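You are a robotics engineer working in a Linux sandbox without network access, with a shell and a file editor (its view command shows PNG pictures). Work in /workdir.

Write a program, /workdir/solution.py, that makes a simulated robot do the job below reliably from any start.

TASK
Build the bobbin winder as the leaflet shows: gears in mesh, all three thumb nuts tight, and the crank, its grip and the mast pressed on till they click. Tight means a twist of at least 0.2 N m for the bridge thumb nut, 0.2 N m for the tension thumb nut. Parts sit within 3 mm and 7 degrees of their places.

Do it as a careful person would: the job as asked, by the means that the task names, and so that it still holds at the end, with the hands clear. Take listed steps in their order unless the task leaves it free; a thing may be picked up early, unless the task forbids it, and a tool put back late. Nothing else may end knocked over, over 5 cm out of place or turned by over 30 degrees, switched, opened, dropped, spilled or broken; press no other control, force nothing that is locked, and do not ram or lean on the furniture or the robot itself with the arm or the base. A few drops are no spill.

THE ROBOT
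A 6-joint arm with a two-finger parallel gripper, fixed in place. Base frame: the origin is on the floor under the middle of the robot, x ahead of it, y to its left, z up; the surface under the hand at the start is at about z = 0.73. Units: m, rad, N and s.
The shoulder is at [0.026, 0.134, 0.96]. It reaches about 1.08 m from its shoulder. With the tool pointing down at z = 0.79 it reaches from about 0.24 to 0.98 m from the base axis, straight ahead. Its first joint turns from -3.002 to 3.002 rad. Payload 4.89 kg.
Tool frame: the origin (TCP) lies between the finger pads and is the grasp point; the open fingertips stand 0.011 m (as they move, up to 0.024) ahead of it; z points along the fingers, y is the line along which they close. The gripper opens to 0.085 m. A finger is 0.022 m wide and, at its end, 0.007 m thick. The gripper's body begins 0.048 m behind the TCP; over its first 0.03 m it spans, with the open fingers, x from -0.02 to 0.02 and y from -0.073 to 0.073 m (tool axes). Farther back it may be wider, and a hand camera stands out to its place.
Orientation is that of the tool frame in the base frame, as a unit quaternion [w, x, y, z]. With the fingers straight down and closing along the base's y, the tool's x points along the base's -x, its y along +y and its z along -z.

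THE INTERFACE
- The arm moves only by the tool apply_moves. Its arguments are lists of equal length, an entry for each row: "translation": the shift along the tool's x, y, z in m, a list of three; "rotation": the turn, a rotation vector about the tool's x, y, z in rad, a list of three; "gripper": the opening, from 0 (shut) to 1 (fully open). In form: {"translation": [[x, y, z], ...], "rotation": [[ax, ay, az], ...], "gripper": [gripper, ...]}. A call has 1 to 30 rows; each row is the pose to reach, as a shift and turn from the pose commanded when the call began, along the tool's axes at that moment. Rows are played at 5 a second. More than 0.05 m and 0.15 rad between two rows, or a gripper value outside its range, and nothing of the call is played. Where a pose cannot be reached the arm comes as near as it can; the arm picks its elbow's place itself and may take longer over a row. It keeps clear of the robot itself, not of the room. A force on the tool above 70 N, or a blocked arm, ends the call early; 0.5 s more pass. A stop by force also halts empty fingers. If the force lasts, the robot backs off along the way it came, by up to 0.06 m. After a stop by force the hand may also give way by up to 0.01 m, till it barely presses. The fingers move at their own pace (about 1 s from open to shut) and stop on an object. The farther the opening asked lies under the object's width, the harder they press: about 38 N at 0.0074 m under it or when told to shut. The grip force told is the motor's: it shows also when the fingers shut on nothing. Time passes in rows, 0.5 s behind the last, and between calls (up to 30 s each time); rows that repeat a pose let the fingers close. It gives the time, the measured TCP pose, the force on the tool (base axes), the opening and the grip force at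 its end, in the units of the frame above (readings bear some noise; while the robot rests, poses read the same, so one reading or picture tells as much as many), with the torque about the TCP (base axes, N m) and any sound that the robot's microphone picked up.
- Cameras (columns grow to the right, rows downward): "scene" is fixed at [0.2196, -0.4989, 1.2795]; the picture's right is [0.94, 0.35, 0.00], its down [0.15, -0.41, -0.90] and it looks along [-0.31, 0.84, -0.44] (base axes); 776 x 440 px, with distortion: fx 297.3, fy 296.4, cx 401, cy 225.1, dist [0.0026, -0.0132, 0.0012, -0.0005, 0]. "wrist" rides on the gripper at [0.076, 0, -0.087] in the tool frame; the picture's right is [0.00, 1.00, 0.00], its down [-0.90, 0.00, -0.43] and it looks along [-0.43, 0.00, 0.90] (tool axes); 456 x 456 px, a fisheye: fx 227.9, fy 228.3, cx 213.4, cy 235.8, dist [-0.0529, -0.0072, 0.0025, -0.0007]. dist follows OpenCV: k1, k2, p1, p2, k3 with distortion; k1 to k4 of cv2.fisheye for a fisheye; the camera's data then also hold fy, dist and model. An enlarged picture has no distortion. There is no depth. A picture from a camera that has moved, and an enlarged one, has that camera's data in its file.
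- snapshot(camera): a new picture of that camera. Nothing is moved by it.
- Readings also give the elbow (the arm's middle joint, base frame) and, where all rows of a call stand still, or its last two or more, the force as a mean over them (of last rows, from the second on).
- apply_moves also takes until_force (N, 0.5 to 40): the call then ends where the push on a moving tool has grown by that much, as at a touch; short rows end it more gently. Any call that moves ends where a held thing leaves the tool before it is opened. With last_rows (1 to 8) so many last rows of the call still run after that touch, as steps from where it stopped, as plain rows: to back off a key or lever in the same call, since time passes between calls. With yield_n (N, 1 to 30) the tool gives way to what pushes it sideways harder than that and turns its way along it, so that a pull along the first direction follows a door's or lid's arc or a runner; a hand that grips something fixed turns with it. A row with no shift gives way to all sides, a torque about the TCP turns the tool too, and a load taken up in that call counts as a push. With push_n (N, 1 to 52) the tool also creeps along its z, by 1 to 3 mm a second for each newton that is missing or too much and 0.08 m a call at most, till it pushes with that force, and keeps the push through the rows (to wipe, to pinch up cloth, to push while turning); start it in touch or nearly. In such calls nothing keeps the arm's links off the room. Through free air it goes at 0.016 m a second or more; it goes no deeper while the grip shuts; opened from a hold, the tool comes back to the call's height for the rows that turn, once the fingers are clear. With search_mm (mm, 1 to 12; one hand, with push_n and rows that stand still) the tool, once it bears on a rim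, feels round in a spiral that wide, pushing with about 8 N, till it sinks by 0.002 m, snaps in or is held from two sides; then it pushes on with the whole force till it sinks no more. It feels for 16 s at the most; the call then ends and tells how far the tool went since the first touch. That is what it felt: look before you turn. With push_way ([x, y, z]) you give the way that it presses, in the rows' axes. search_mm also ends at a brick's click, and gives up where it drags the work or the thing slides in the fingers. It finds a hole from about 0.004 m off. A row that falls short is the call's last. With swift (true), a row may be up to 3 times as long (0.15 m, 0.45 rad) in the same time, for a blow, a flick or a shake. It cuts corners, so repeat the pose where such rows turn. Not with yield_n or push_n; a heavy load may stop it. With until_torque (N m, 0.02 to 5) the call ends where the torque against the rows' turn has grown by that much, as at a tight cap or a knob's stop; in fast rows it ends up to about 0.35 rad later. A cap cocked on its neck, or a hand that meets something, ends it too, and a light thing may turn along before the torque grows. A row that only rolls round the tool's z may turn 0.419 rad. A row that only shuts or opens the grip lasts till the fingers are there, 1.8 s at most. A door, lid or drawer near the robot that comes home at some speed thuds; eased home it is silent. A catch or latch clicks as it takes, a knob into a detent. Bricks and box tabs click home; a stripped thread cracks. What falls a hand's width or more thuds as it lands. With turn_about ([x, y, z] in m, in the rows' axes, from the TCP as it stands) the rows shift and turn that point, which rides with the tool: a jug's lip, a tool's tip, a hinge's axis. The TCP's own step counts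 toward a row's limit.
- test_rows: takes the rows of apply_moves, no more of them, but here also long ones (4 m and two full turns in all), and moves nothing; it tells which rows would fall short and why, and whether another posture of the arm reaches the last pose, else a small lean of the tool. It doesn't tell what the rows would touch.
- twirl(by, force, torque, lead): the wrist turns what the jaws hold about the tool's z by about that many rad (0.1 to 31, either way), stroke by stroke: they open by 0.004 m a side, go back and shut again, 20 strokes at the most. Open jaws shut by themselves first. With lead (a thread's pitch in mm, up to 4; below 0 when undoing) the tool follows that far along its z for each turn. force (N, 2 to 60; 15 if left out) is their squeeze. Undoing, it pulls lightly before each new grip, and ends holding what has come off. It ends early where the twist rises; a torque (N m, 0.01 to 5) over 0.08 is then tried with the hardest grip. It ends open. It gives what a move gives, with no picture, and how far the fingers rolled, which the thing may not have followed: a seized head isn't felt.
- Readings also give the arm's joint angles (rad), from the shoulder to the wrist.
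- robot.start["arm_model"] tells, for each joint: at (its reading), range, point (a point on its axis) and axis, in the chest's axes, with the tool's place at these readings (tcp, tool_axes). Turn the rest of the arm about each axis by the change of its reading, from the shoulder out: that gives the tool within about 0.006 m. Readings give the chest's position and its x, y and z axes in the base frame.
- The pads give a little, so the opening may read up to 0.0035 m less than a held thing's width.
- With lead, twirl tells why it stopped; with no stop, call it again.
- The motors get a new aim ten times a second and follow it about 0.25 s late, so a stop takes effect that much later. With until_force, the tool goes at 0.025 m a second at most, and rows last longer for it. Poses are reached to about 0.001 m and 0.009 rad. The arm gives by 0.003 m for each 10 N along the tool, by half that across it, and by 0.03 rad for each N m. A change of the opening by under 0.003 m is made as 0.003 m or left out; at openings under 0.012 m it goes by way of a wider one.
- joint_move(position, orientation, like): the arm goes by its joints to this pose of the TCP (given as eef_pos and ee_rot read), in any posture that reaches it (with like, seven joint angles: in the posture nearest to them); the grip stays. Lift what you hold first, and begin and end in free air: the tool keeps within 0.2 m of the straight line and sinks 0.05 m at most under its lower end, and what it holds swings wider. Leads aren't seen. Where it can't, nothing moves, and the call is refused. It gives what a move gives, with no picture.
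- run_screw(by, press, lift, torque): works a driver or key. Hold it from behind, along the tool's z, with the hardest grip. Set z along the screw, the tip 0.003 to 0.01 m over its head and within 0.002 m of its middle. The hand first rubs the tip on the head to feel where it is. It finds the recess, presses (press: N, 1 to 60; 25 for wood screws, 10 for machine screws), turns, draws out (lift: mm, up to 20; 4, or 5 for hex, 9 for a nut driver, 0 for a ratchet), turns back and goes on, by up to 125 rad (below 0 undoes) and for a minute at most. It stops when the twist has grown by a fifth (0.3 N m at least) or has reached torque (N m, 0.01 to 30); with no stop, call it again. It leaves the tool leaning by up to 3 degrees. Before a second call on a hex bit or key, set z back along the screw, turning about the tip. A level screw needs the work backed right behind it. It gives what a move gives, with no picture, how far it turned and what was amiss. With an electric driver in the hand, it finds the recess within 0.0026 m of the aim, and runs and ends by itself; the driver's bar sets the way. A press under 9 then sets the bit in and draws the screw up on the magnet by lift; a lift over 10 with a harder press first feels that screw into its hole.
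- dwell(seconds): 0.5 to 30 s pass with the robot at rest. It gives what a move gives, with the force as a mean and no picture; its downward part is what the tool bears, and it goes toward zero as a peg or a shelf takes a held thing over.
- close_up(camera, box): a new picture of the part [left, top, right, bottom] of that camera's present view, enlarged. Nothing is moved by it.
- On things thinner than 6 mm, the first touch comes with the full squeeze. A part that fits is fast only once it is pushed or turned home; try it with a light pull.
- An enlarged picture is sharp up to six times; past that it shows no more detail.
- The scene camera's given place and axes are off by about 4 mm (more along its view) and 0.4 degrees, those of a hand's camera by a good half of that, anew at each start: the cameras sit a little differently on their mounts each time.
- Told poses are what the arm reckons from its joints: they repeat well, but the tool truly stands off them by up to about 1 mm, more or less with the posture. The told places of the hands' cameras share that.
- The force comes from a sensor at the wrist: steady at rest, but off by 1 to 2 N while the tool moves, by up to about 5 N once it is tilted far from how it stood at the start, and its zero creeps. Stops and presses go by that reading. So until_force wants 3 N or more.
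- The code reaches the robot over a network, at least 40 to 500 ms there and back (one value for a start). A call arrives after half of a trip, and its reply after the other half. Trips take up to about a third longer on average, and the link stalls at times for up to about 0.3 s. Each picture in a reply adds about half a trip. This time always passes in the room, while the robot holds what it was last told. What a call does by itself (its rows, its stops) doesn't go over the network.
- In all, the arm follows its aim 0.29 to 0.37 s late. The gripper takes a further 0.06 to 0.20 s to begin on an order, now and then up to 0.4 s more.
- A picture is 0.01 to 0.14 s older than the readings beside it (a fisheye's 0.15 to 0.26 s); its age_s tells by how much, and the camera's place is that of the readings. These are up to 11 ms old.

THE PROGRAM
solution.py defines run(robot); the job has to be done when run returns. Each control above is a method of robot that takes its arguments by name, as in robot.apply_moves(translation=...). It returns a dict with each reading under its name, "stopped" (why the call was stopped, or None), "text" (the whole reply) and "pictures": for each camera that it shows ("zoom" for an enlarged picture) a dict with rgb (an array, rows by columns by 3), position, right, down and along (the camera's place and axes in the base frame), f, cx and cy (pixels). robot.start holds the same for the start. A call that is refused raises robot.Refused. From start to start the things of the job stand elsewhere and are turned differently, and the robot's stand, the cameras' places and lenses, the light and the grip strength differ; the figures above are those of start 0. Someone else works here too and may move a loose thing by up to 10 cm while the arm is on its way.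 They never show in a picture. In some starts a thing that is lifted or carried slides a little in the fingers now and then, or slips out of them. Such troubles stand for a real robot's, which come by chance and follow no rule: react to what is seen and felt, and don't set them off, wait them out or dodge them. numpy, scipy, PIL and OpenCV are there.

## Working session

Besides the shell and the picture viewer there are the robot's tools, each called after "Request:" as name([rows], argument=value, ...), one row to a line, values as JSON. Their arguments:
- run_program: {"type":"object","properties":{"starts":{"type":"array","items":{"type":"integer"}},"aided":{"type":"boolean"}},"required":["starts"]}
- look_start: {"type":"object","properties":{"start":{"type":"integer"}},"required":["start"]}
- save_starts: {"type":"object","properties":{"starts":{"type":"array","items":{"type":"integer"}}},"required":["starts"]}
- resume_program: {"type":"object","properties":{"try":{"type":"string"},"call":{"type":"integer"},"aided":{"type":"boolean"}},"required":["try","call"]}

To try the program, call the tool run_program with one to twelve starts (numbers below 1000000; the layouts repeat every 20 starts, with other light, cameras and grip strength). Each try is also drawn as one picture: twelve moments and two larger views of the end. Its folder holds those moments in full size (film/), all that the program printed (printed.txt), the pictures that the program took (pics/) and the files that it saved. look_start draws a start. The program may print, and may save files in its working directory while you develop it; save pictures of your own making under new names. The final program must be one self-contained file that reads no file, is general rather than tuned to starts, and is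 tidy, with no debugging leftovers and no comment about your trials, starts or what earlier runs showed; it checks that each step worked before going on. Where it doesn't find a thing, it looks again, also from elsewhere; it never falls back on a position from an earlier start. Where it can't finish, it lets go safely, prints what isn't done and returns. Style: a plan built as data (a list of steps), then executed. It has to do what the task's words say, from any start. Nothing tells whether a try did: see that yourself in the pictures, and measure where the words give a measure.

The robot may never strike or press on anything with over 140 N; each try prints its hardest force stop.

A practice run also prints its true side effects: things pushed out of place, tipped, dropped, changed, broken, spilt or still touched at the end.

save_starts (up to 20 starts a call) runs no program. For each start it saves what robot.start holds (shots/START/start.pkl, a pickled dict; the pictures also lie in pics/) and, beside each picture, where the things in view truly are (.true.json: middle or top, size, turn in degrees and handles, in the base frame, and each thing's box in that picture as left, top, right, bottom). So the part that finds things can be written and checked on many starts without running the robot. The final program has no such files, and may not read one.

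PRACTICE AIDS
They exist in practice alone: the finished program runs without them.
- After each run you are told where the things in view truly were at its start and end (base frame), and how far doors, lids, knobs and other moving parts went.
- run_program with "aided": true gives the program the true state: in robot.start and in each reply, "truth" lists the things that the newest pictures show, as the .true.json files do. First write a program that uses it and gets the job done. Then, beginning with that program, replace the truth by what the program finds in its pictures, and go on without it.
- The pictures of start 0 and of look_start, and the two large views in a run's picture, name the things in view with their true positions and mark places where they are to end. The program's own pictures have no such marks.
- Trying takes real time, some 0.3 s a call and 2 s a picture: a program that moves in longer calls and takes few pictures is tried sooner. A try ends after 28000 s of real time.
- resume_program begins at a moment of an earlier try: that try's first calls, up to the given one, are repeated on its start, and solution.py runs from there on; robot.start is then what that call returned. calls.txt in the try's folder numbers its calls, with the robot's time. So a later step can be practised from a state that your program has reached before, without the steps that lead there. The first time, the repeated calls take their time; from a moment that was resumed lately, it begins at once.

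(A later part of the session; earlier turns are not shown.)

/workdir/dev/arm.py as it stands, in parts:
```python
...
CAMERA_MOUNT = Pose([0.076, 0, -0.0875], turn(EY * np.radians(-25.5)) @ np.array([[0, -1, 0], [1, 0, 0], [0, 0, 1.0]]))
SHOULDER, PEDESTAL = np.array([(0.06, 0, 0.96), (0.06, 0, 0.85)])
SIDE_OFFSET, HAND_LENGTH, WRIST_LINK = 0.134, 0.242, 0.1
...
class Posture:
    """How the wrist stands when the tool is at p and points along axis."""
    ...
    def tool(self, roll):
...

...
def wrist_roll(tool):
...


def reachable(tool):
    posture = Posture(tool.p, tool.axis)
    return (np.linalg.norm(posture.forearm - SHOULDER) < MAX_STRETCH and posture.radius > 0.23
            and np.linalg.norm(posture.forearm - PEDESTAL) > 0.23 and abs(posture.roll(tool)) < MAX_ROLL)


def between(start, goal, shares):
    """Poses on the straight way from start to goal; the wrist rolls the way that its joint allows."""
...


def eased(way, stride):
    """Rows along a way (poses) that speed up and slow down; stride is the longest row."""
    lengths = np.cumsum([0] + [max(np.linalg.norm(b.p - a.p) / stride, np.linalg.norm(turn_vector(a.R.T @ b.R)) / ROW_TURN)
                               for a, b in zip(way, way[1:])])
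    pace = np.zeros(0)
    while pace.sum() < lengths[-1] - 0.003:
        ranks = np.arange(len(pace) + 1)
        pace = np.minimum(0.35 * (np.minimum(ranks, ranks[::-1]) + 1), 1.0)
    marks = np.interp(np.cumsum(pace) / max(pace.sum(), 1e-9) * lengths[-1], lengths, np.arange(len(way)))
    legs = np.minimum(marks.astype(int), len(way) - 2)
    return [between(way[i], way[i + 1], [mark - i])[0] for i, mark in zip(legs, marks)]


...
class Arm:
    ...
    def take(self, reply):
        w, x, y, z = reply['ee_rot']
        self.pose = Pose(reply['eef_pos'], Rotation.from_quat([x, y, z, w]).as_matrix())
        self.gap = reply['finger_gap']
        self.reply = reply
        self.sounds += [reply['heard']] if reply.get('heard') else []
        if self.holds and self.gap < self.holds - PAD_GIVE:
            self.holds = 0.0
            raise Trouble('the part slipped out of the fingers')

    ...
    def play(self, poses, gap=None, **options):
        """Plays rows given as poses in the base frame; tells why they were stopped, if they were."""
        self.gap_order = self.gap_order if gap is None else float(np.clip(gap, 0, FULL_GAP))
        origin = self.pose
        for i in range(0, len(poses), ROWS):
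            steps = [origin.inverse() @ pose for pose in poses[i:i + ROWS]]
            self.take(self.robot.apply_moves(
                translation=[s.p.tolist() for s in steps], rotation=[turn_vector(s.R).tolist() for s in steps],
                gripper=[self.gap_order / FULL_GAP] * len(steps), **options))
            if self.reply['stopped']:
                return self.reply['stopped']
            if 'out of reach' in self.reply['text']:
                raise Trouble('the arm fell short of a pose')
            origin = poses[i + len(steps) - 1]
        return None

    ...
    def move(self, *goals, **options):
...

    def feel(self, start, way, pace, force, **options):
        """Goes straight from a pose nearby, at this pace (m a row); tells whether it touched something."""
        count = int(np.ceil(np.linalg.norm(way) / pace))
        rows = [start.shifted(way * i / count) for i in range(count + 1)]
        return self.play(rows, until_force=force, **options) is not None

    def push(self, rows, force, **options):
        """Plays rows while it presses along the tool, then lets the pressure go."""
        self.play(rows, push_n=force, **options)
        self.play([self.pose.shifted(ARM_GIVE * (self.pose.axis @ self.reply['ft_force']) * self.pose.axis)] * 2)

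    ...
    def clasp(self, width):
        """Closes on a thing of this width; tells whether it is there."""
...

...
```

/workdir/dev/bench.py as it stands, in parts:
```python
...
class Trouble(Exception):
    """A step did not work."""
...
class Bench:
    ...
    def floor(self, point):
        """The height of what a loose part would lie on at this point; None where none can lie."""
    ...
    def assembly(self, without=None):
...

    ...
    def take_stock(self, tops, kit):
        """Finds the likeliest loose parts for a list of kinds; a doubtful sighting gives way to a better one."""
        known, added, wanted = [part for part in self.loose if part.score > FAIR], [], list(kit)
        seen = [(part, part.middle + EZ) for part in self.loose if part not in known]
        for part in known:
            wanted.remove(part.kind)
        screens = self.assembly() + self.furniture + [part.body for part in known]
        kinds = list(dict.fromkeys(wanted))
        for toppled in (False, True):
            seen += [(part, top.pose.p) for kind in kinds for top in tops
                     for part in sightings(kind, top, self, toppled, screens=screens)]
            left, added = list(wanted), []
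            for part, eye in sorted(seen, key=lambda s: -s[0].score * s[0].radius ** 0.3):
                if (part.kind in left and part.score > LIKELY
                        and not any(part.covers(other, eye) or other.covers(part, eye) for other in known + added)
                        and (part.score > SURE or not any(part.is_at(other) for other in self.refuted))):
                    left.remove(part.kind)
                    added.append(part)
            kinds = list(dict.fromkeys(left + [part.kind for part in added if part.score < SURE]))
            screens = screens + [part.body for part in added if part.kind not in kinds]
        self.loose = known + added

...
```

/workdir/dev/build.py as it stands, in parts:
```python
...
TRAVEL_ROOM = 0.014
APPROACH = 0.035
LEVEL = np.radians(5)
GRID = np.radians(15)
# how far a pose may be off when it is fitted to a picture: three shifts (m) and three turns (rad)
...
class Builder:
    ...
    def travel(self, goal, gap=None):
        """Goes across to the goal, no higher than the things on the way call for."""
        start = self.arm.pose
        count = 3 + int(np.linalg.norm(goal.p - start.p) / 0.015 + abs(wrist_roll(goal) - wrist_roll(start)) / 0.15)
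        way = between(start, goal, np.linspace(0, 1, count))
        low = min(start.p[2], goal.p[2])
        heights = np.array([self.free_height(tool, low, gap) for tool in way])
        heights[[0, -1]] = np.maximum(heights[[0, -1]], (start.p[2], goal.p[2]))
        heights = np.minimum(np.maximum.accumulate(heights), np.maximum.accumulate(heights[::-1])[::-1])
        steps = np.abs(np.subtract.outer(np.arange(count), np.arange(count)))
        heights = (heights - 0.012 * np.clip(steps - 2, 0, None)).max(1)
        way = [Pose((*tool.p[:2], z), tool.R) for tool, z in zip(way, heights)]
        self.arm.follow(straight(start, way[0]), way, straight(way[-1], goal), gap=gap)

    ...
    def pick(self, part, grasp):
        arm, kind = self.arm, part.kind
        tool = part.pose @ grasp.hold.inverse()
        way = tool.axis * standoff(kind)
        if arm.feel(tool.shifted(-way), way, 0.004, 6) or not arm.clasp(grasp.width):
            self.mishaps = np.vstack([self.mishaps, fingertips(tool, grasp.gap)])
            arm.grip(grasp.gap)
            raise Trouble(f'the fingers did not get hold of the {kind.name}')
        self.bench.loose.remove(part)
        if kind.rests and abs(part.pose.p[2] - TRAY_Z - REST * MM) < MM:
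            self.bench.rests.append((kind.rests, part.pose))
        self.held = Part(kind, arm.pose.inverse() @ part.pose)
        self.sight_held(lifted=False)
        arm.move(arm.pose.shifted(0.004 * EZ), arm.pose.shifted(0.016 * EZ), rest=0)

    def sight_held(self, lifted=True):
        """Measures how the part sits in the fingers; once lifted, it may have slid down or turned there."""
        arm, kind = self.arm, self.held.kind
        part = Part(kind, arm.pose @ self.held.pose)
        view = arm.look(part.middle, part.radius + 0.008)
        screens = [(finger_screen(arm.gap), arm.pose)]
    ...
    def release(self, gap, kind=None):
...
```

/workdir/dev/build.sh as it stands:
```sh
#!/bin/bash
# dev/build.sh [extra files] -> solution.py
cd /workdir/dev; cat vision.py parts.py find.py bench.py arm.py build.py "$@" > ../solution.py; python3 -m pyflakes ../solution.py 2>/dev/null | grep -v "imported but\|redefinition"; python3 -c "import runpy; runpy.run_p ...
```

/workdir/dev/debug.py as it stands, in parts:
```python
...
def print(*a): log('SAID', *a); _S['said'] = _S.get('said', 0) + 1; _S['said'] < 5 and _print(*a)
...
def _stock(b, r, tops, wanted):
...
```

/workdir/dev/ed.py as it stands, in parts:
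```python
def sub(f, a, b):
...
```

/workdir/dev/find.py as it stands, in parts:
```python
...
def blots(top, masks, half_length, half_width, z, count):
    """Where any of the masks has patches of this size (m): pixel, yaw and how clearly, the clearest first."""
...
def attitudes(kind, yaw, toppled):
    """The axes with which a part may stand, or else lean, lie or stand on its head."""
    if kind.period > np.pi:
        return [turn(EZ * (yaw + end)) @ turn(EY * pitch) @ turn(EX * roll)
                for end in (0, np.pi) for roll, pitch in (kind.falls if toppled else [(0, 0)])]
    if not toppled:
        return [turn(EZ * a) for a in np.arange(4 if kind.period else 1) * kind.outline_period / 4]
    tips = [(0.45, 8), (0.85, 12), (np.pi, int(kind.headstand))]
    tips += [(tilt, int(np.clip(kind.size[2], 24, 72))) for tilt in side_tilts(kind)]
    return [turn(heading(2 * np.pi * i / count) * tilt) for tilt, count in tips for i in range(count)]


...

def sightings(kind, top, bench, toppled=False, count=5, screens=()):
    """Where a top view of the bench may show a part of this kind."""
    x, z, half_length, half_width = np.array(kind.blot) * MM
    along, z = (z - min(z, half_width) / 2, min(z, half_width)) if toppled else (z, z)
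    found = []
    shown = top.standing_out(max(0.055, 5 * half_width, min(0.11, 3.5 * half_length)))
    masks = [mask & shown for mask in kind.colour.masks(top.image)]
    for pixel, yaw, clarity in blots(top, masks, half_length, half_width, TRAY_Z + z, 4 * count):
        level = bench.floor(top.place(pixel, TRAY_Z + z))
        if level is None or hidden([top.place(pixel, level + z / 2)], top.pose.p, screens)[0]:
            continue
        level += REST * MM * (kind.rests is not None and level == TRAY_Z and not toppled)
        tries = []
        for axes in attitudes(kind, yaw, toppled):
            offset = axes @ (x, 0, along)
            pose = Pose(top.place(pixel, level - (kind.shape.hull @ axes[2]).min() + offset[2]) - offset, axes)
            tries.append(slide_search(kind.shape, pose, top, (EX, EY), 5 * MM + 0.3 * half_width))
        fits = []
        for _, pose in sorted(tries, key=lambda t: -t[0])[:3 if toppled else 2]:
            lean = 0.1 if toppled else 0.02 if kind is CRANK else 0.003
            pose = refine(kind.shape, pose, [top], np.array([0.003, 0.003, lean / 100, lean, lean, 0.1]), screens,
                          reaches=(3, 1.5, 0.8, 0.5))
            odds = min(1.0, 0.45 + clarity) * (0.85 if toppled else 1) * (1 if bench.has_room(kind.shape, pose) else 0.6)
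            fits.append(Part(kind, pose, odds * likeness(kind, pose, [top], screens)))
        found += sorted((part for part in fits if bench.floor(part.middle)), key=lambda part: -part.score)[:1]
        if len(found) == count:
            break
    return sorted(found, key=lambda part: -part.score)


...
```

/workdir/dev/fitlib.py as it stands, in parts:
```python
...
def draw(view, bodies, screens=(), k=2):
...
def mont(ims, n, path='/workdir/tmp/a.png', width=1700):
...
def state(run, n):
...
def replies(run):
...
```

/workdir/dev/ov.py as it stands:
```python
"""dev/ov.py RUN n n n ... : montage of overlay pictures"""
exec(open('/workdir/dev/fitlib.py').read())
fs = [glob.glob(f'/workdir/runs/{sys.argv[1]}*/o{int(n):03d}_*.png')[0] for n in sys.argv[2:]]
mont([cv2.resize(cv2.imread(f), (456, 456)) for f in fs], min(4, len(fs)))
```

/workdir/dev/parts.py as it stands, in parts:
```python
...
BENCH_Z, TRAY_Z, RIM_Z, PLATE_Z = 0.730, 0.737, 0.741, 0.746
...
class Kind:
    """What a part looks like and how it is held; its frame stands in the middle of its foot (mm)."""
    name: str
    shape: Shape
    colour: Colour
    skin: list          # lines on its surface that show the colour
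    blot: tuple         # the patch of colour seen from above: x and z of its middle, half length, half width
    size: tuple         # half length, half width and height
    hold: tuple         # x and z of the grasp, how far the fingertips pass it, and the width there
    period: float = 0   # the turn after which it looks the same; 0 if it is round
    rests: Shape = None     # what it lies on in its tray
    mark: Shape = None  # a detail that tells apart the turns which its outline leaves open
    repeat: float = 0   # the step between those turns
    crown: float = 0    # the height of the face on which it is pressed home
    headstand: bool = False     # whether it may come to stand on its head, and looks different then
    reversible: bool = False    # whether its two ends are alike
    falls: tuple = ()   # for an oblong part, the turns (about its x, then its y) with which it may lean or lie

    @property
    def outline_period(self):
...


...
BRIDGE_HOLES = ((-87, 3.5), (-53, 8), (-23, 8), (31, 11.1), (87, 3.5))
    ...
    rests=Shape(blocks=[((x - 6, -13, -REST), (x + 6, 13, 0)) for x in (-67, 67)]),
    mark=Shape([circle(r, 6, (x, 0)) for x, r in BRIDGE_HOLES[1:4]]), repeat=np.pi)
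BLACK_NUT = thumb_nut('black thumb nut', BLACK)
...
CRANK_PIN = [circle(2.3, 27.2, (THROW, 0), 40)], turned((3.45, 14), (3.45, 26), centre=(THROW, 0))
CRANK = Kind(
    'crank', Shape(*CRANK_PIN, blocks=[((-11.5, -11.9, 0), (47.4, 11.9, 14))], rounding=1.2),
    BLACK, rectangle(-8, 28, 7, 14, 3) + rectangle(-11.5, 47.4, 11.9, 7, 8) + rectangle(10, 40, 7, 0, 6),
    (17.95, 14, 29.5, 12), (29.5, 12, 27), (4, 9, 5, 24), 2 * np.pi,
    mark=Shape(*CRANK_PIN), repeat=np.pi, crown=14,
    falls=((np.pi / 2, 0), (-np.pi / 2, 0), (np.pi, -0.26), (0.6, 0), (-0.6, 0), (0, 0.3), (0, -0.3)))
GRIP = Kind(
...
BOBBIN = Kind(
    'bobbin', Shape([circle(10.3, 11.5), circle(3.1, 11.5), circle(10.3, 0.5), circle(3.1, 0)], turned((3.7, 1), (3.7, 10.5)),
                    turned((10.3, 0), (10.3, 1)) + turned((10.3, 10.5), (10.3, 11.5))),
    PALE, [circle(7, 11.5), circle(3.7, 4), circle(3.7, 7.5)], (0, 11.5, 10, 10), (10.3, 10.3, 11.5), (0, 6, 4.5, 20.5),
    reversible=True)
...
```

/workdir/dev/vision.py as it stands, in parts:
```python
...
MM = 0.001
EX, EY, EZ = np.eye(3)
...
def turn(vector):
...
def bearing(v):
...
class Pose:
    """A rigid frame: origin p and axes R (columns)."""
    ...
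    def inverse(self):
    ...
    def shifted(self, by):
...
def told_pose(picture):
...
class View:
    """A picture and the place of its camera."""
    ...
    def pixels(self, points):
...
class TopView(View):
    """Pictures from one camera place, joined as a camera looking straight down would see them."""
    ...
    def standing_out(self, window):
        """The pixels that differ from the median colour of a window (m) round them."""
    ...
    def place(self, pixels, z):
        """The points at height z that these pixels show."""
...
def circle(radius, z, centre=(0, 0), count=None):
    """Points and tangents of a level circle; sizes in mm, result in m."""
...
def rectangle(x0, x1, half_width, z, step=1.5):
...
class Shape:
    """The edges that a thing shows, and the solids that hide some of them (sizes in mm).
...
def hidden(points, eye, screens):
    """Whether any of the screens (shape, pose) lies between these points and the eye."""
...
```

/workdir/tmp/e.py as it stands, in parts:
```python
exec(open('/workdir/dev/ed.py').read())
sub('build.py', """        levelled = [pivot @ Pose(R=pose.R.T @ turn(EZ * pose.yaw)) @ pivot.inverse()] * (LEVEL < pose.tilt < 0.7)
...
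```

View /workdir/tmp/a.png

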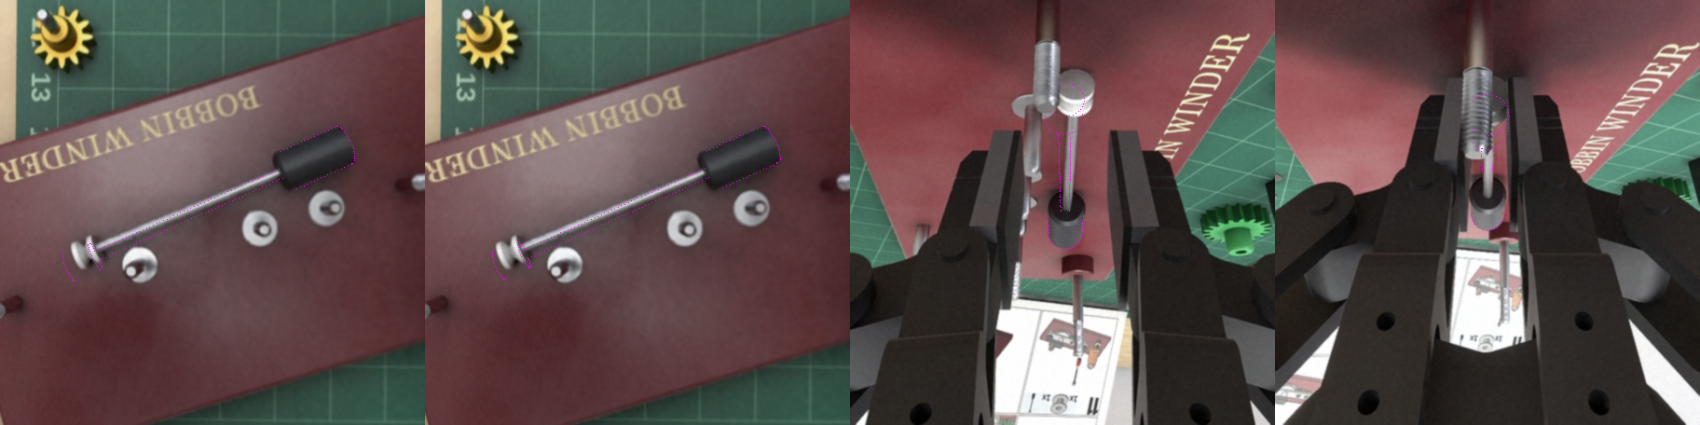

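```bash
cd /workdir && ls runs/028_start8/o*bobbin_{stock,locate}.png | sed 's#runs/028_start8/##' | tr '\n' ' '; python3 - <<'EOF'
exec(open('/workdir/dev/fitlib.py').read())
fs = sorted(glob.glob('/workdir/runs/028_start8/o*bobbin_stock.png'))
mont([cv2.imread(f) for f in (fs[0], fs[-1])], 2)
EOF
```

```text
o021_bobbin_locate.png o029_bobbin_stock.png o030_bobbin_stock.png o031_bobbin_stock.png o032_bobbin_stock.png o033_bobbin_stock.png o034_bobbin_stock.png o035_bobbin_stock.png o036_bobbin_stock.png o037_bobbin_stock.png o038_bobbin_locate.png o051_bobbin_locate.png o092_bobbin_stock.png o093_bobbin_stock.png o094_bobbin_stock.png o095_bobbin_stock.png o096_bobbin_stock.png o097_bobbin_locate.png o123_bobbin_locate.png 
```

View /workdir/tmp/a.png

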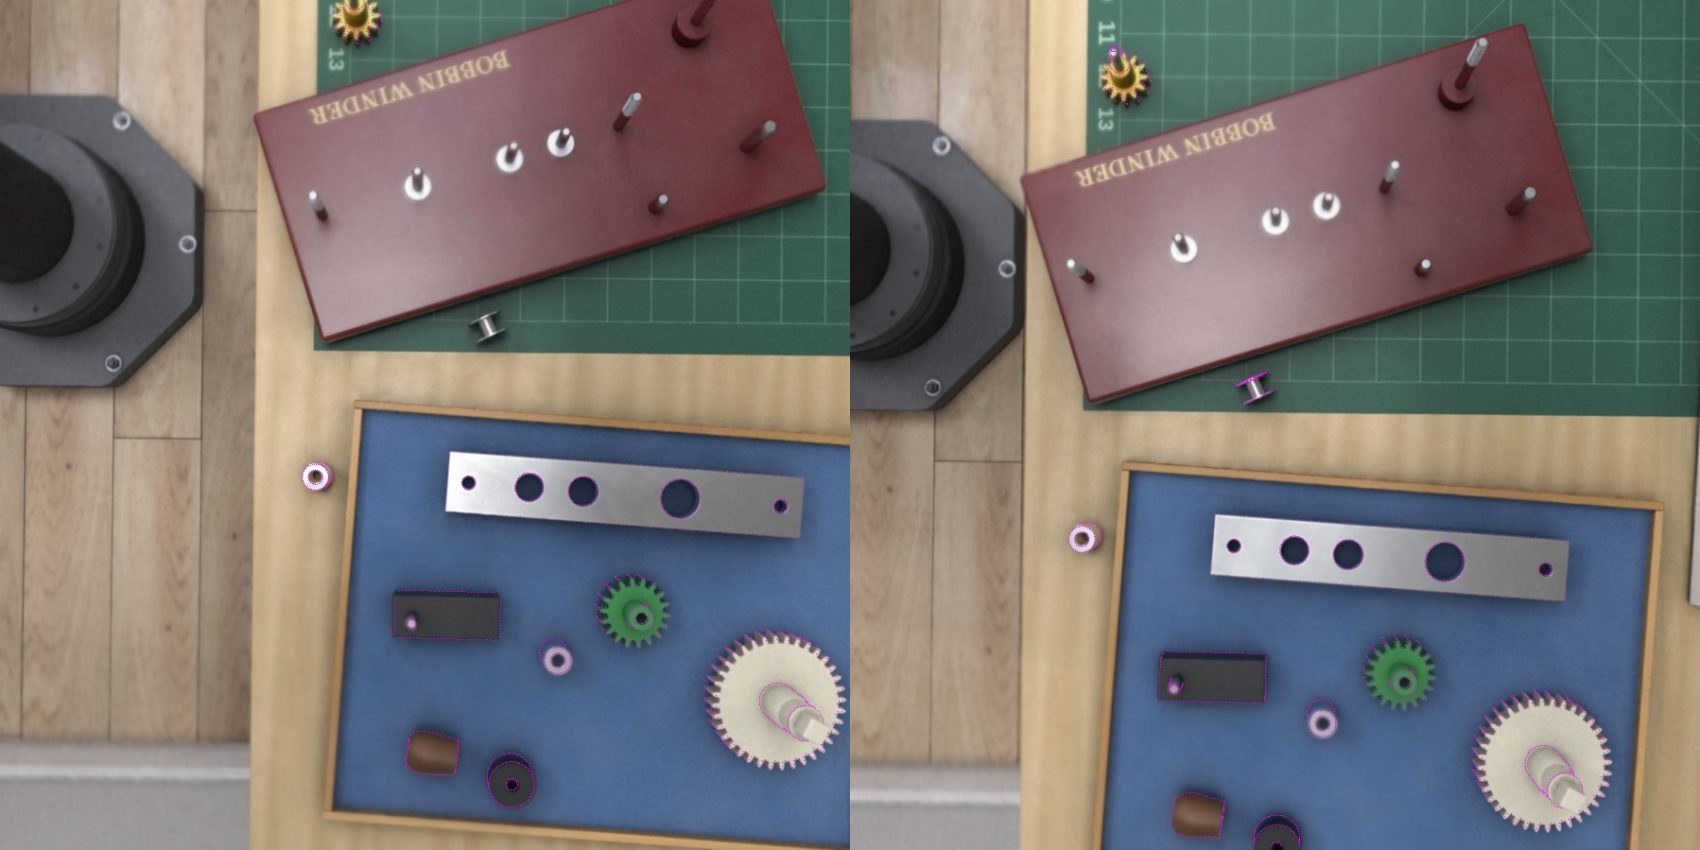

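```bash
cd /workdir && cat >> dev/fitlib.py <<'EOF'
def stock_tops(run, b):
    """top views rebuilt from the stock overlays: (call, file, top)"""
    R = replies(run); out = []; n = 1
    fs = sorted(glob.glob(f'/workdir/runs/{run}*/o*_stock.png'), key=lambda f: int(f.split('/')[-1][1:].split('_')[0]))
    while n + 8 in R:
        if all(R[n+i][0] == 'close_up' for i in range(9)):
            out.append((n, fs[len(out)], [R[n+i][2]['pictures']['zoom'] for i in range(9)])); n += 8
        n += 1
    def top(f, ps):
        vs = [View(dict(p, rgb=np.zeros((456, 456, 3), 'u1')), told_pose(p) @ b.arm.mount_error) for p in ps]
        c = vs[4].pose; L = vs[4].lens; ray = c.R @ np.r_[(vs[4].size/2 - (L['cx'], L['cy'])) / L['f'], 1]; centre = c.p + ray * (PLATE_Z - c.p[2]) / ray[2]
        t = TopView(vs, centre, 0.24, 0.08/150, bearing(-(c @ CAMERA_MOUNT.inverse()).R[:, 0]))
        im = cv2.imread(f); m = ((im == (255, 0, 255)).all(2)).astype('u1')
        t.image = cv2.inpaint(im, m, 2, cv2.INPAINT_TELEA)[..., ::-1].astype(np.float32); return t
    return [(n, f, partial(top, f, ps)) for n, f, ps in out]
EOF
cat > tmp/t13.py <<'EOF'
exec(open('/workdir/dev/fitlib.py').read())
run='028_start8'; b = state(run, 89)
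T = [t for t in stock_tops(run, b) if 'bobbin' in t[1]]
kind = BOBBIN; true = np.array([.5996,.2765+.003,.74])
screens = b.bench.assembly() + b.bench.furniture + [p.body for p in b.bench.loose if p.kind is not kind]
for n, f, mk in T[:3]:
    top = mk()
    x, z, hl, hw = np.array(kind.blot) * MM; z = min(z, hw)
    shown = top.standing_out(max(0.055, 5 * hw, min(0.11, 3.5 * hl)))
    masks = [m & shown for m in kind.colour.masks(top.image)]
    bl = blots(top, masks, hl, hw, TRAY_Z + z, 40)
    print(n, [(round(c,2), int(np.linalg.norm(top.place(p, .74)-true)/MM)) for p,_,c in bl if b.bench.floor(top.place(p,.74)) and not hidden([top.place(p,.742)], top.pose.p, screens)[0]])
    print([(round(p.score,2), (p.middle/MM).round()) for p in sightings(kind, top, b.bench, True, 12, screens)][:3])
    if n == T[0][0]: cv2.imwrite('/workdir/tmp/a.png', np.hstack([masks[0].astype('u1')*255, shown.astype('u1')*255]))
EOF
python3 tmp/t13.py
```

```text
103 [(0.56, 188), (0.52, 140), (0.45, 229), (0.43, 80), (0.43, 101), (0.38, 18), (0.37, 254), (0.36, 237)]
[(0.45, array([586., 271., 739.])), (0.29, array([650., 194., 748.])), (0.28, array([579., 145., 740.]))]
113 [(0.61, 190), (0.54, 141), (0.47, 81), (0.46, 269), (0.45, 230), (0.45, 102), (0.44, 262), (0.4, 16), (0.36, 236), (0.35, 255)]
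[(0.43, array([587., 271., 739.])), (np.float64(0.33), array([845., 373., 741.])), (0.27, array([640., 213., 747.]))]
123 [(0.69, 183), (0.56, 141), (0.48, 224), (0.41, 76), (0.41, 94), (0.37, 230), (0.36, 166), (0.35, 246)]
[(np.float64(0.26), array([845., 373., 740.])), (0.24, array([635., 208., 750.])), (0.21, array([671., 125., 747.]))]
```

```bash
cd /workdir && cat > tmp/t14.py <<'EOF'
exec(open('/workdir/dev/fitlib.py').read())
import collections
W = collections.defaultdict(list)
for d in sorted(glob.glob('/workdir/runs/02[78]_start*')):
    run = d.split('/')[-1]
    try: R = replies(run)
    except Exception as e: continue
    for n in R:
        if R[n][0]=='apply_moves' and R[n][1].get('until_force')==6 and n+3 in R and R[n+2][0]=='close_up' and R[n+3][0]=='apply_moves' and R[n+1][0]=='apply_moves':
            W[round(R[n+1][2]['finger_gap']/MM/2)*2].append(round(R[n+3][2]['ft_force'][2]-R[n][2]['ft_force'][2],1))
for k in sorted(W): print(k, len(W[k]), min(W[k]), np.median(W[k]), max(W[k]))
EOF
python3 tmp/t14.py
```

```text
12 13 -1.5 -0.9 -0.4
14 43 -3.3 -0.7 0.6
16 12 -1.7 -0.7 0.3
18 1 -0.9 -0.9 -0.9
20 29 -2.4 -0.8 0.0
22 17 -1.4 -0.8 0.1
24 15 -1.4 -0.7 -0.3
26 58 -1.5 -0.8 0.2
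28 21 -1.5 -0.7 0.8
34 8 -1.9 -1.75 -0.4
36 1 -1.6 -1.6 -1.6
38 7 -2.3 -1.0 -0.3
40 1 -0.6 -0.6 -0.6
60 1 -0.3 -0.3 -0.3
```

```bash
cd /workdir && cat dev/ed.py && python3 - <<'EOF'
exec(open('/workdir/dev/ed.py').read())
sub('bench.py', "for part in sightings(kind, top, self, toppled, screens=screens)]", "for part in sightings(kind, top, self, toppled, max(5, 14 // len(kinds)), screens)]")
sub('find.py', "def sightings(kind, top, bench, toppled=False, count=5, screens=()):", "def sightings(kind, top, bench, toppled, count, screens):")
sub('parts.py', "'crank', Shape(*CRANK_PIN, blocks=", "'crank', Shape(CRANK_PIN[0] + rectangle(-5.6, 5.6, 5.6, 0), CRANK_PIN[1],\n                   blocks=")
sub('parts.py', "falls=((np.pi / 2, 0), (-np.pi / 2, 0), (np.pi, -0.26), (0.6, 0), (-0.6, 0), (0, 0.3), (0, -0.3)))",
    "falls=[(roll, 0) for roll in (-2.3, -1.57, -1.1, -0.6, 0.6, 1.1, 1.57, 2.3)] + [(np.pi, -0.26), (0, 0.3), (0, -0.3)])")
sub('parts.py', "    falls: tuple = ()   # for", "    falls: list = None  # for")
sub('arm.py', "(0.06, 0, 0.85)])", "(0.06, 0, 0.8)])")
sub('arm.py', "PEDESTAL) > 0.23", "PEDESTAL) > 0.27")
sub('arm.py', "def eased(way, stride):", '''def course(*stops):
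    """Poses close together on the straight ways from stop to stop."""
    way = [stops[0]]
    for a, b in zip(stops, stops[1:]):
        turns = abs(wrist_roll(b) - wrist_roll(a)) + np.linalg.norm(b.axis - a.axis)
        way += between(a, b, np.linspace(0, 1, 3 + int(np.linalg.norm(b.p - a.p) / 0.015 + turns / 0.15))[1:])
    return way


def plumb(tool):
    return Posture(tool.p, -EZ).tool(wrist_roll(tool))


def eased(way, stride):''')
sub('build.py', """        count = 3 + int(np.linalg.norm(goal.p - start.p) / 0.015 + abs(wrist_roll(goal) - wrist_roll(start)) / 0.15)
        way = between(start, goal, np.linspace(0, 1, count))
""", """        way = course(start, goal)
        if not all(map(reachable, way)):
            way = course(start, plumb(start), plumb(goal), goal)
""")
sub('build.py', "steps = np.abs(np.subtract.outer(np.arange(count), np.arange(count)))", "steps = np.abs(np.subtract.outer(np.arange(len(way)), np.arange(len(way))))")
sub('build.py', """        if arm.feel(tool.shifted(-way), way, 0.004, 6) or not arm.clasp(grasp.width):
""", """        touched = arm.feel(tool.shifted(-way), way, 0.004, 6)
        unladen = arm.reply['ft_force'][2]
        if touched or not arm.clasp(grasp.width):
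""")
sub('build.py', """        arm.move(arm.pose.shifted(0.004 * EZ), arm.pose.shifted(0.016 * EZ), rest=0)
""", """        arm.move(arm.pose.shifted(0.004 * EZ), arm.pose.shifted(0.016 * EZ), rest=0)
        if unladen - arm.reply['ft_force'][2] > HEAVIEST:
            arm.move(tool)
            self.release(grasp.gap)
            self.bench.refuted.append(part)
            raise Trouble(f'what was taken for the {kind.name} is too heavy')
""")
sub('build.py', "APPROACH = 0.035\n", "APPROACH = 0.035\nHEAVIEST = 4.5      # N, more than any part weighs\n")
EOF
grep -n "sightings(" dev/*.py; cat tmp/t11.py | head -30
```

```text
def sub(f, a, b):
    f = '/workdir/dev/' + f; s = open(f).read(); assert s.count(a) == 1, (f, a, s.count(a)); open(f, 'w').write(s.replace(a, b))
def swap(f, start, end, new):
    f = '/workdir/dev/' + f; s = open(f).read(); assert s.count(start) == 1, (start, s.count(start))
    i = s.index(start); j = s.index(end, i) if end else len(s); open(f, 'w').write(s[:i] + new + s[j:])
dev/bench.py:170:                     for part in sightings(kind, top, self, toppled, max(5, 14 // len(kinds)), screens)]
dev/build.py:361:                seen += sightings(kind, top, self.bench, toppled, 2, screens)
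dev/find.py:124:def sightings(kind, top, bench, toppled, count, screens):
exec(open('/workdir/dev/fitlib.py').read())
import time
run = '027_start66'; b = state(run, 43); b.mishaps = np.zeros((0, 3))
for step in PLAN:
    kind = step.kind
    if step.name in ('right spacer', 'right thumb nut', 'upper disc', 'bridge', 'felt'): continue
    outs = []
    A = attitudes(kind, 0.3, True)
    pick = [A[i] for i in (0, 2, 3, 5)] if kind is CRANK else [turn(heading(a) * t) for t in side_tilts(kind) + [np.pi] * kind.headstand for a in (0.3, 3.5)]
    for axes in pick:
        spot = b.bench.front.at((0.12, 0.13, 0)); pose = Pose(R=axes); pose = pose.shifted(np.r_[spot[:2] - Part(kind, pose).middle[:2], BENCH_Z - (kind.shape.hull @ axes[2]).min()])
        keep = b.bench.loose; b.bench.loose = []; base = b.bench.base; b.bench.base = base.shifted((9, 9, 0)); part = Part(kind, pose); t = time.time()
        g = b.choose_grasp(part, Step('x', kind, 'base', (0, 0, 0), 0)); b.bench.loose = keep; b.bench.base = base
        outs.append(f'{np.degrees(pose.tilt):.0f}:' + ('NONE' if g is None else f'w{g.width/MM:.0f} p{180-np.degrees(g.hold.tilt):.0f}->{np.degrees(Pose(R=resting(kind, g.hold, g.width)).tilt):.0f} c{g.cost:.0f} {time.time()-t:.0f}s'))
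    print(step.name, ' | '.join(outs), flush=True)
```

```bash
cd /workdir && cat > tmp/t15.py <<'EOF'
exec(open('/workdir/dev/fitlib.py').read())
import time
for run, st, true in (('028_start3', None, Pose()), ('028_start8', 284, None)):
    ns = sorted(int(f.split('_')[-1][:-4]) for f in glob.glob(f'/workdir/runs/{run}*/state_*.pkl'))
    b = state(run, ns[2])
    T = [t for t in stock_tops(run, b) if 'crank_stock' in t[1]]
    kind = CRANK
    screens = b.bench.assembly() + b.bench.furniture + [p.body for p in b.bench.loose if p.kind is not kind]
    ims = []
    for n, f, mk in T[:4]:
        top = mk(); t = time.time()
        S = sorted(sightings(kind, top, b.bench, True, 4, screens) + sightings(kind, top, b.bench, False, 4, screens), key=lambda p: -p.score)
        print(run, n, [(round(p.score,2), (p.middle/MM).round(), round(np.degrees(p.pose.tilt))) for p in S][:3], round(time.time()-t))
EOF
python3 tmp/t15.py
```

```text
028_start3 165 [(0.35, array([292., 343., 743.]), 2), (0.33, array([292., 343., 743.]), 2), (0.28, array([290., 350., 747.]), 31)] 3
028_start3 187 [(0.29, array([293., 343., 743.]), 3), (0.29, array([286., 353., 750.]), 29), (np.float64(0.25), array([293., 344., 744.]), 90)] 3
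028_start3 197 [(0.49, array([284., 354., 748.]), 76), (0.23, array([281., 347., 744.]), 2), (0.18, array([296., 342., 746.]), 65)] 3
028_start3 207 [(0.26, array([289., 345., 743.]), 3), (np.float64(0.22), array([267., 340., 742.]), 5), (np.float64(0.2), array([275., 336., 742.]), 86)] 3
028_start8 298 [(0.41, array([439., 446., 745.]), 62), (0.3, array([443., 450., 743.]), 2), (0.26, array([448., 444., 742.]), 4)] 3
028_start8 308 [(0.38, array([439., 447., 747.]), 61), (0.32, array([444., 450., 743.]), 1), (0.26, array([448., 444., 743.]), 4)] 3
028_start8 318 [(0.34, array([445., 465., 751.]), 18), (0.17, array([444., 461., 744.]), 2), (np.float64(0.16), array([446., 492., 751.]), 19)] 3
```

```bash
cd /workdir && cat > tmp/t16.py <<'EOF'
exec(open('/workdir/dev/fitlib.py').read())
ims=[]
for run, c in (('028_start3', (.284,.354,.748)), ('028_start8', (.44,.45,.745))):
    ns = sorted(int(f.split('_')[-1][:-4]) for f in glob.glob(f'/workdir/runs/{run}*/state_*.pkl'))
    b = state(run, ns[2])
    T = [t for t in stock_tops(run, b) if 'crank_stock' in t[1]]
    kind = CRANK
    screens = b.bench.assembly() + b.bench.furniture + [p.body for p in b.bench.loose if p.kind is not kind]
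    for n, f, mk in T[:3]:
        top = mk()
        x, z, hl, hw = np.array(kind.blot) * MM; z = min(z, hw)
        shown = top.standing_out(max(0.055, 5 * hw, min(0.11, 3.5 * hl)))
        masks = [m & shown for m in kind.colour.masks(top.image)]
        bl = blots(top, masks, hl, hw, TRAY_Z + z, 10)
        S = sightings(kind, top, b.bench, True, 3, screens)
        im = draw(top, [S[0].body], k=1).copy(); m = np.dstack([masks[0], masks[1], shown]).astype('u1')*255
        for p, y, cl in bl: cv2.circle(m, tuple(map(int,p)), 3, (255,0,255), -1)
        u, v = top.pixels(np.array(c)).astype(int)
        pad = lambda a: np.pad(a, ((100,100),(100,100),(0,0)))[v:v+200, u:u+200]
        ims += [cv2.resize(pad(im), (420,420)), cv2.resize(pad(m), (420,420))]
mont(ims, 4)
EOF
python3 tmp/t16.py
```

```text
(no output)
```

View /workdir/tmp/a.png

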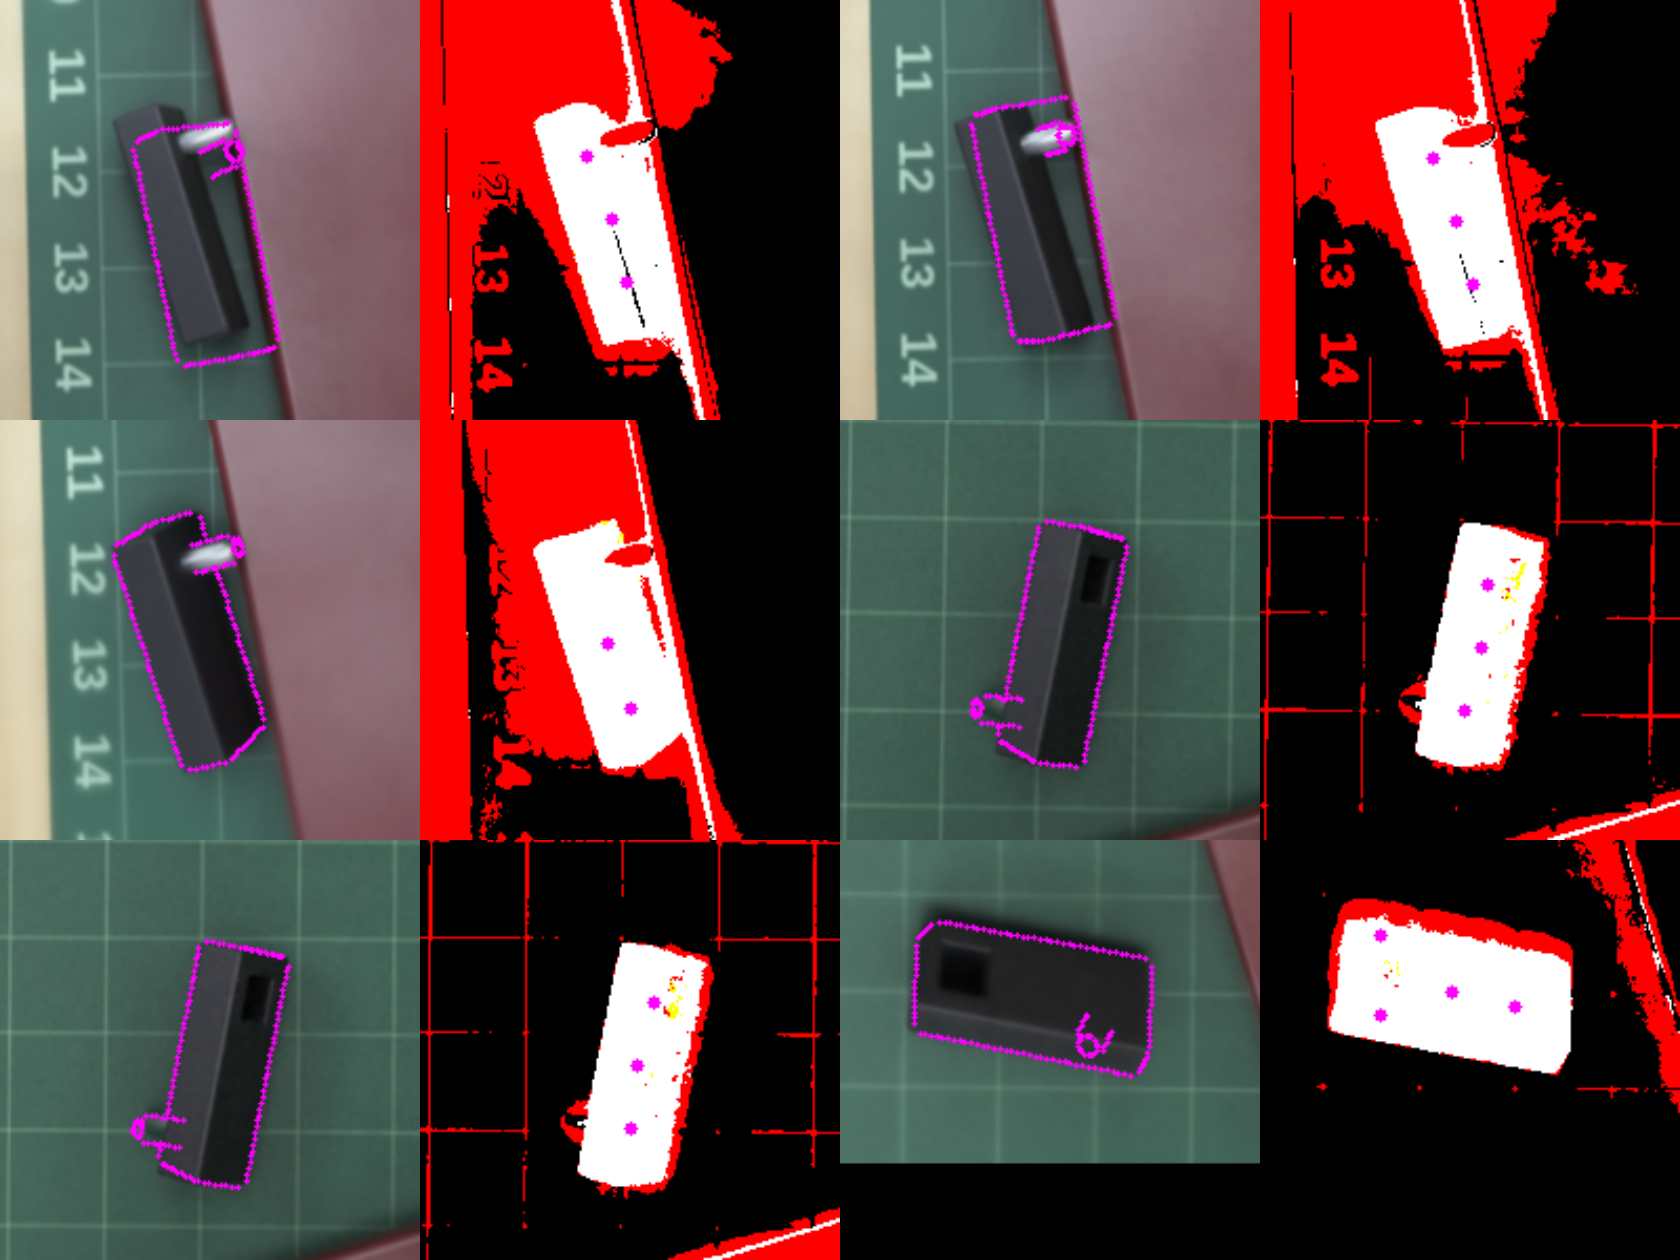

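```bash
cd /workdir && python3 - <<'EOF'
exec(open('/workdir/dev/ed.py').read())
sub('find.py', """        return [turn(EZ * (yaw + end)) @ turn(EY * pitch) @ turn(EX * roll)
                for end in (0, np.pi) for roll, pitch in (kind.falls if toppled else [(0, 0)])]
""", """        ways = product((0, np.pi), (-0.12, 0, 0.12), kind.falls) if toppled else product((0, np.pi), [0], [(0, 0)])
        return [turn(EZ * (yaw + end + off)) @ turn(EY * pitch) @ turn(EX * roll) for end, off, (roll, pitch) in ways]
""")
EOF
grep -n "falls" dev/*.py; python3 tmp/t15.py
```

```text
dev/find.py:89:        ways = product((0, np.pi), (-0.12, 0, 0.12), kind.falls) if toppled else product((0, np.pi), [0], [(0, 0)])
dev/parts.py:40:    falls: list = None  # for an oblong part, the turns (about its x, then its y) with which it may lean or lie
dev/parts.py:98:    falls=[(roll, 0) for roll in (-2.3, -1.57, -1.1, -0.6, 0.6, 1.1, 1.57, 2.3)] + [(np.pi, -0.26), (0, 0.3), (0, -0.3)])
028_start3 165 [(0.35, array([292., 343., 743.]), 2), (0.33, array([292., 343., 743.]), 2), (np.float64(0.3), array([275., 338., 741.]), 93)] 4
028_start3 187 [(0.29, array([293., 343., 743.]), 3), (0.29, array([286., 353., 750.]), 29), (np.float64(0.25), array([293., 344., 744.]), 90)] 4
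028_start3 197 [(0.49, array([284., 354., 748.]), 76), (0.23, array([281., 347., 744.]), 2), (0.22, array([291., 345., 750.]), 69)] 3
028_start3 207 [(0.28, array([286., 348., 750.]), 21), (0.26, array([289., 345., 743.]), 3), (np.float64(0.22), array([267., 340., 742.]), 5)] 3
028_start8 298 [(0.41, array([439., 446., 745.]), 62), (0.3, array([443., 450., 743.]), 2), (0.26, array([448., 444., 742.]), 4)] 4
028_start8 308 [(0.38, array([439., 447., 747.]), 61), (0.32, array([444., 450., 743.]), 1), (0.26, array([448., 444., 743.]), 4)] 4
028_start8 318 [(0.5, array([443., 462., 743.]), 134), (0.17, array([444., 461., 744.]), 2), (np.float64(0.16), array([444., 489., 744.]), 3)] 4
```

```bash
cd /workdir && python3 - <<'EOF'
exec(open('/workdir/dev/ed.py').read())
sub('parts.py', "    falls: list = None  # for", "    falls: tuple = ()   # for")
sub('parts.py', "falls=[(roll, 0) for roll in (-2.3, -1.57, -1.1, -0.6, 0.6, 1.1, 1.57, 2.3)] + [(np.pi, -0.26), (0, 0.3), (0, -0.3)])",
    "falls=(*product((-2.3, -1.57, -1.1, -0.6, 0.6, 1.1, 1.57, 2.3), [0]), (np.pi, -0.26), (0, 0.3), (0, -0.3)))")
sub('parts.py', "for x, r in BRIDGE_HOLES[1:4]]), repeat=np.pi)", "for x, r in BRIDGE_HOLES[1:4]]), repeat=np.pi,\n    falls=(*product([0], (-0.2, -0.1, 0.1, 0.2)), (-0.5, 0), (0.5, 0)))")
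sub('find.py', """        ways = product((0, np.pi), (-0.12, 0, 0.12), kind.falls) if toppled else product((0, np.pi), [0], [(0, 0)])
        return [turn(EZ * (yaw + end + off)) @ turn(EY * pitch) @ turn(EX * roll) for end, off, (roll, pitch) in ways]
""", """        ways = product(np.array([-3.5, 0, 3.5]) / kind.size[0], kind.falls) if toppled else [(0, (0, 0))]
        return [turn(EZ * (yaw + end + off)) @ turn(EY * pitch) @ turn(EX * roll)
                for off, (roll, pitch) in ways for end in (0, np.pi)]
""")
s = open('/workdir/dev/juggle.py').read()
import re
s = re.sub(r"    names = .*", "    names = ['crank', 'bridge', 'large gear', 'crank', 'bridge', 'bobbin']", s)
open('/workdir/dev/juggle.py','w').write(s)
EOF
python3 dev/dry.py 027_start61 && dev/build.sh debug.py juggle.py
```

```text
027_start61 right spacer:2.4/0.0/p0/1s  crank grip:4.6/0.0/p48/1s  tension thumb nut:1.7/0.0/p0/0s
```

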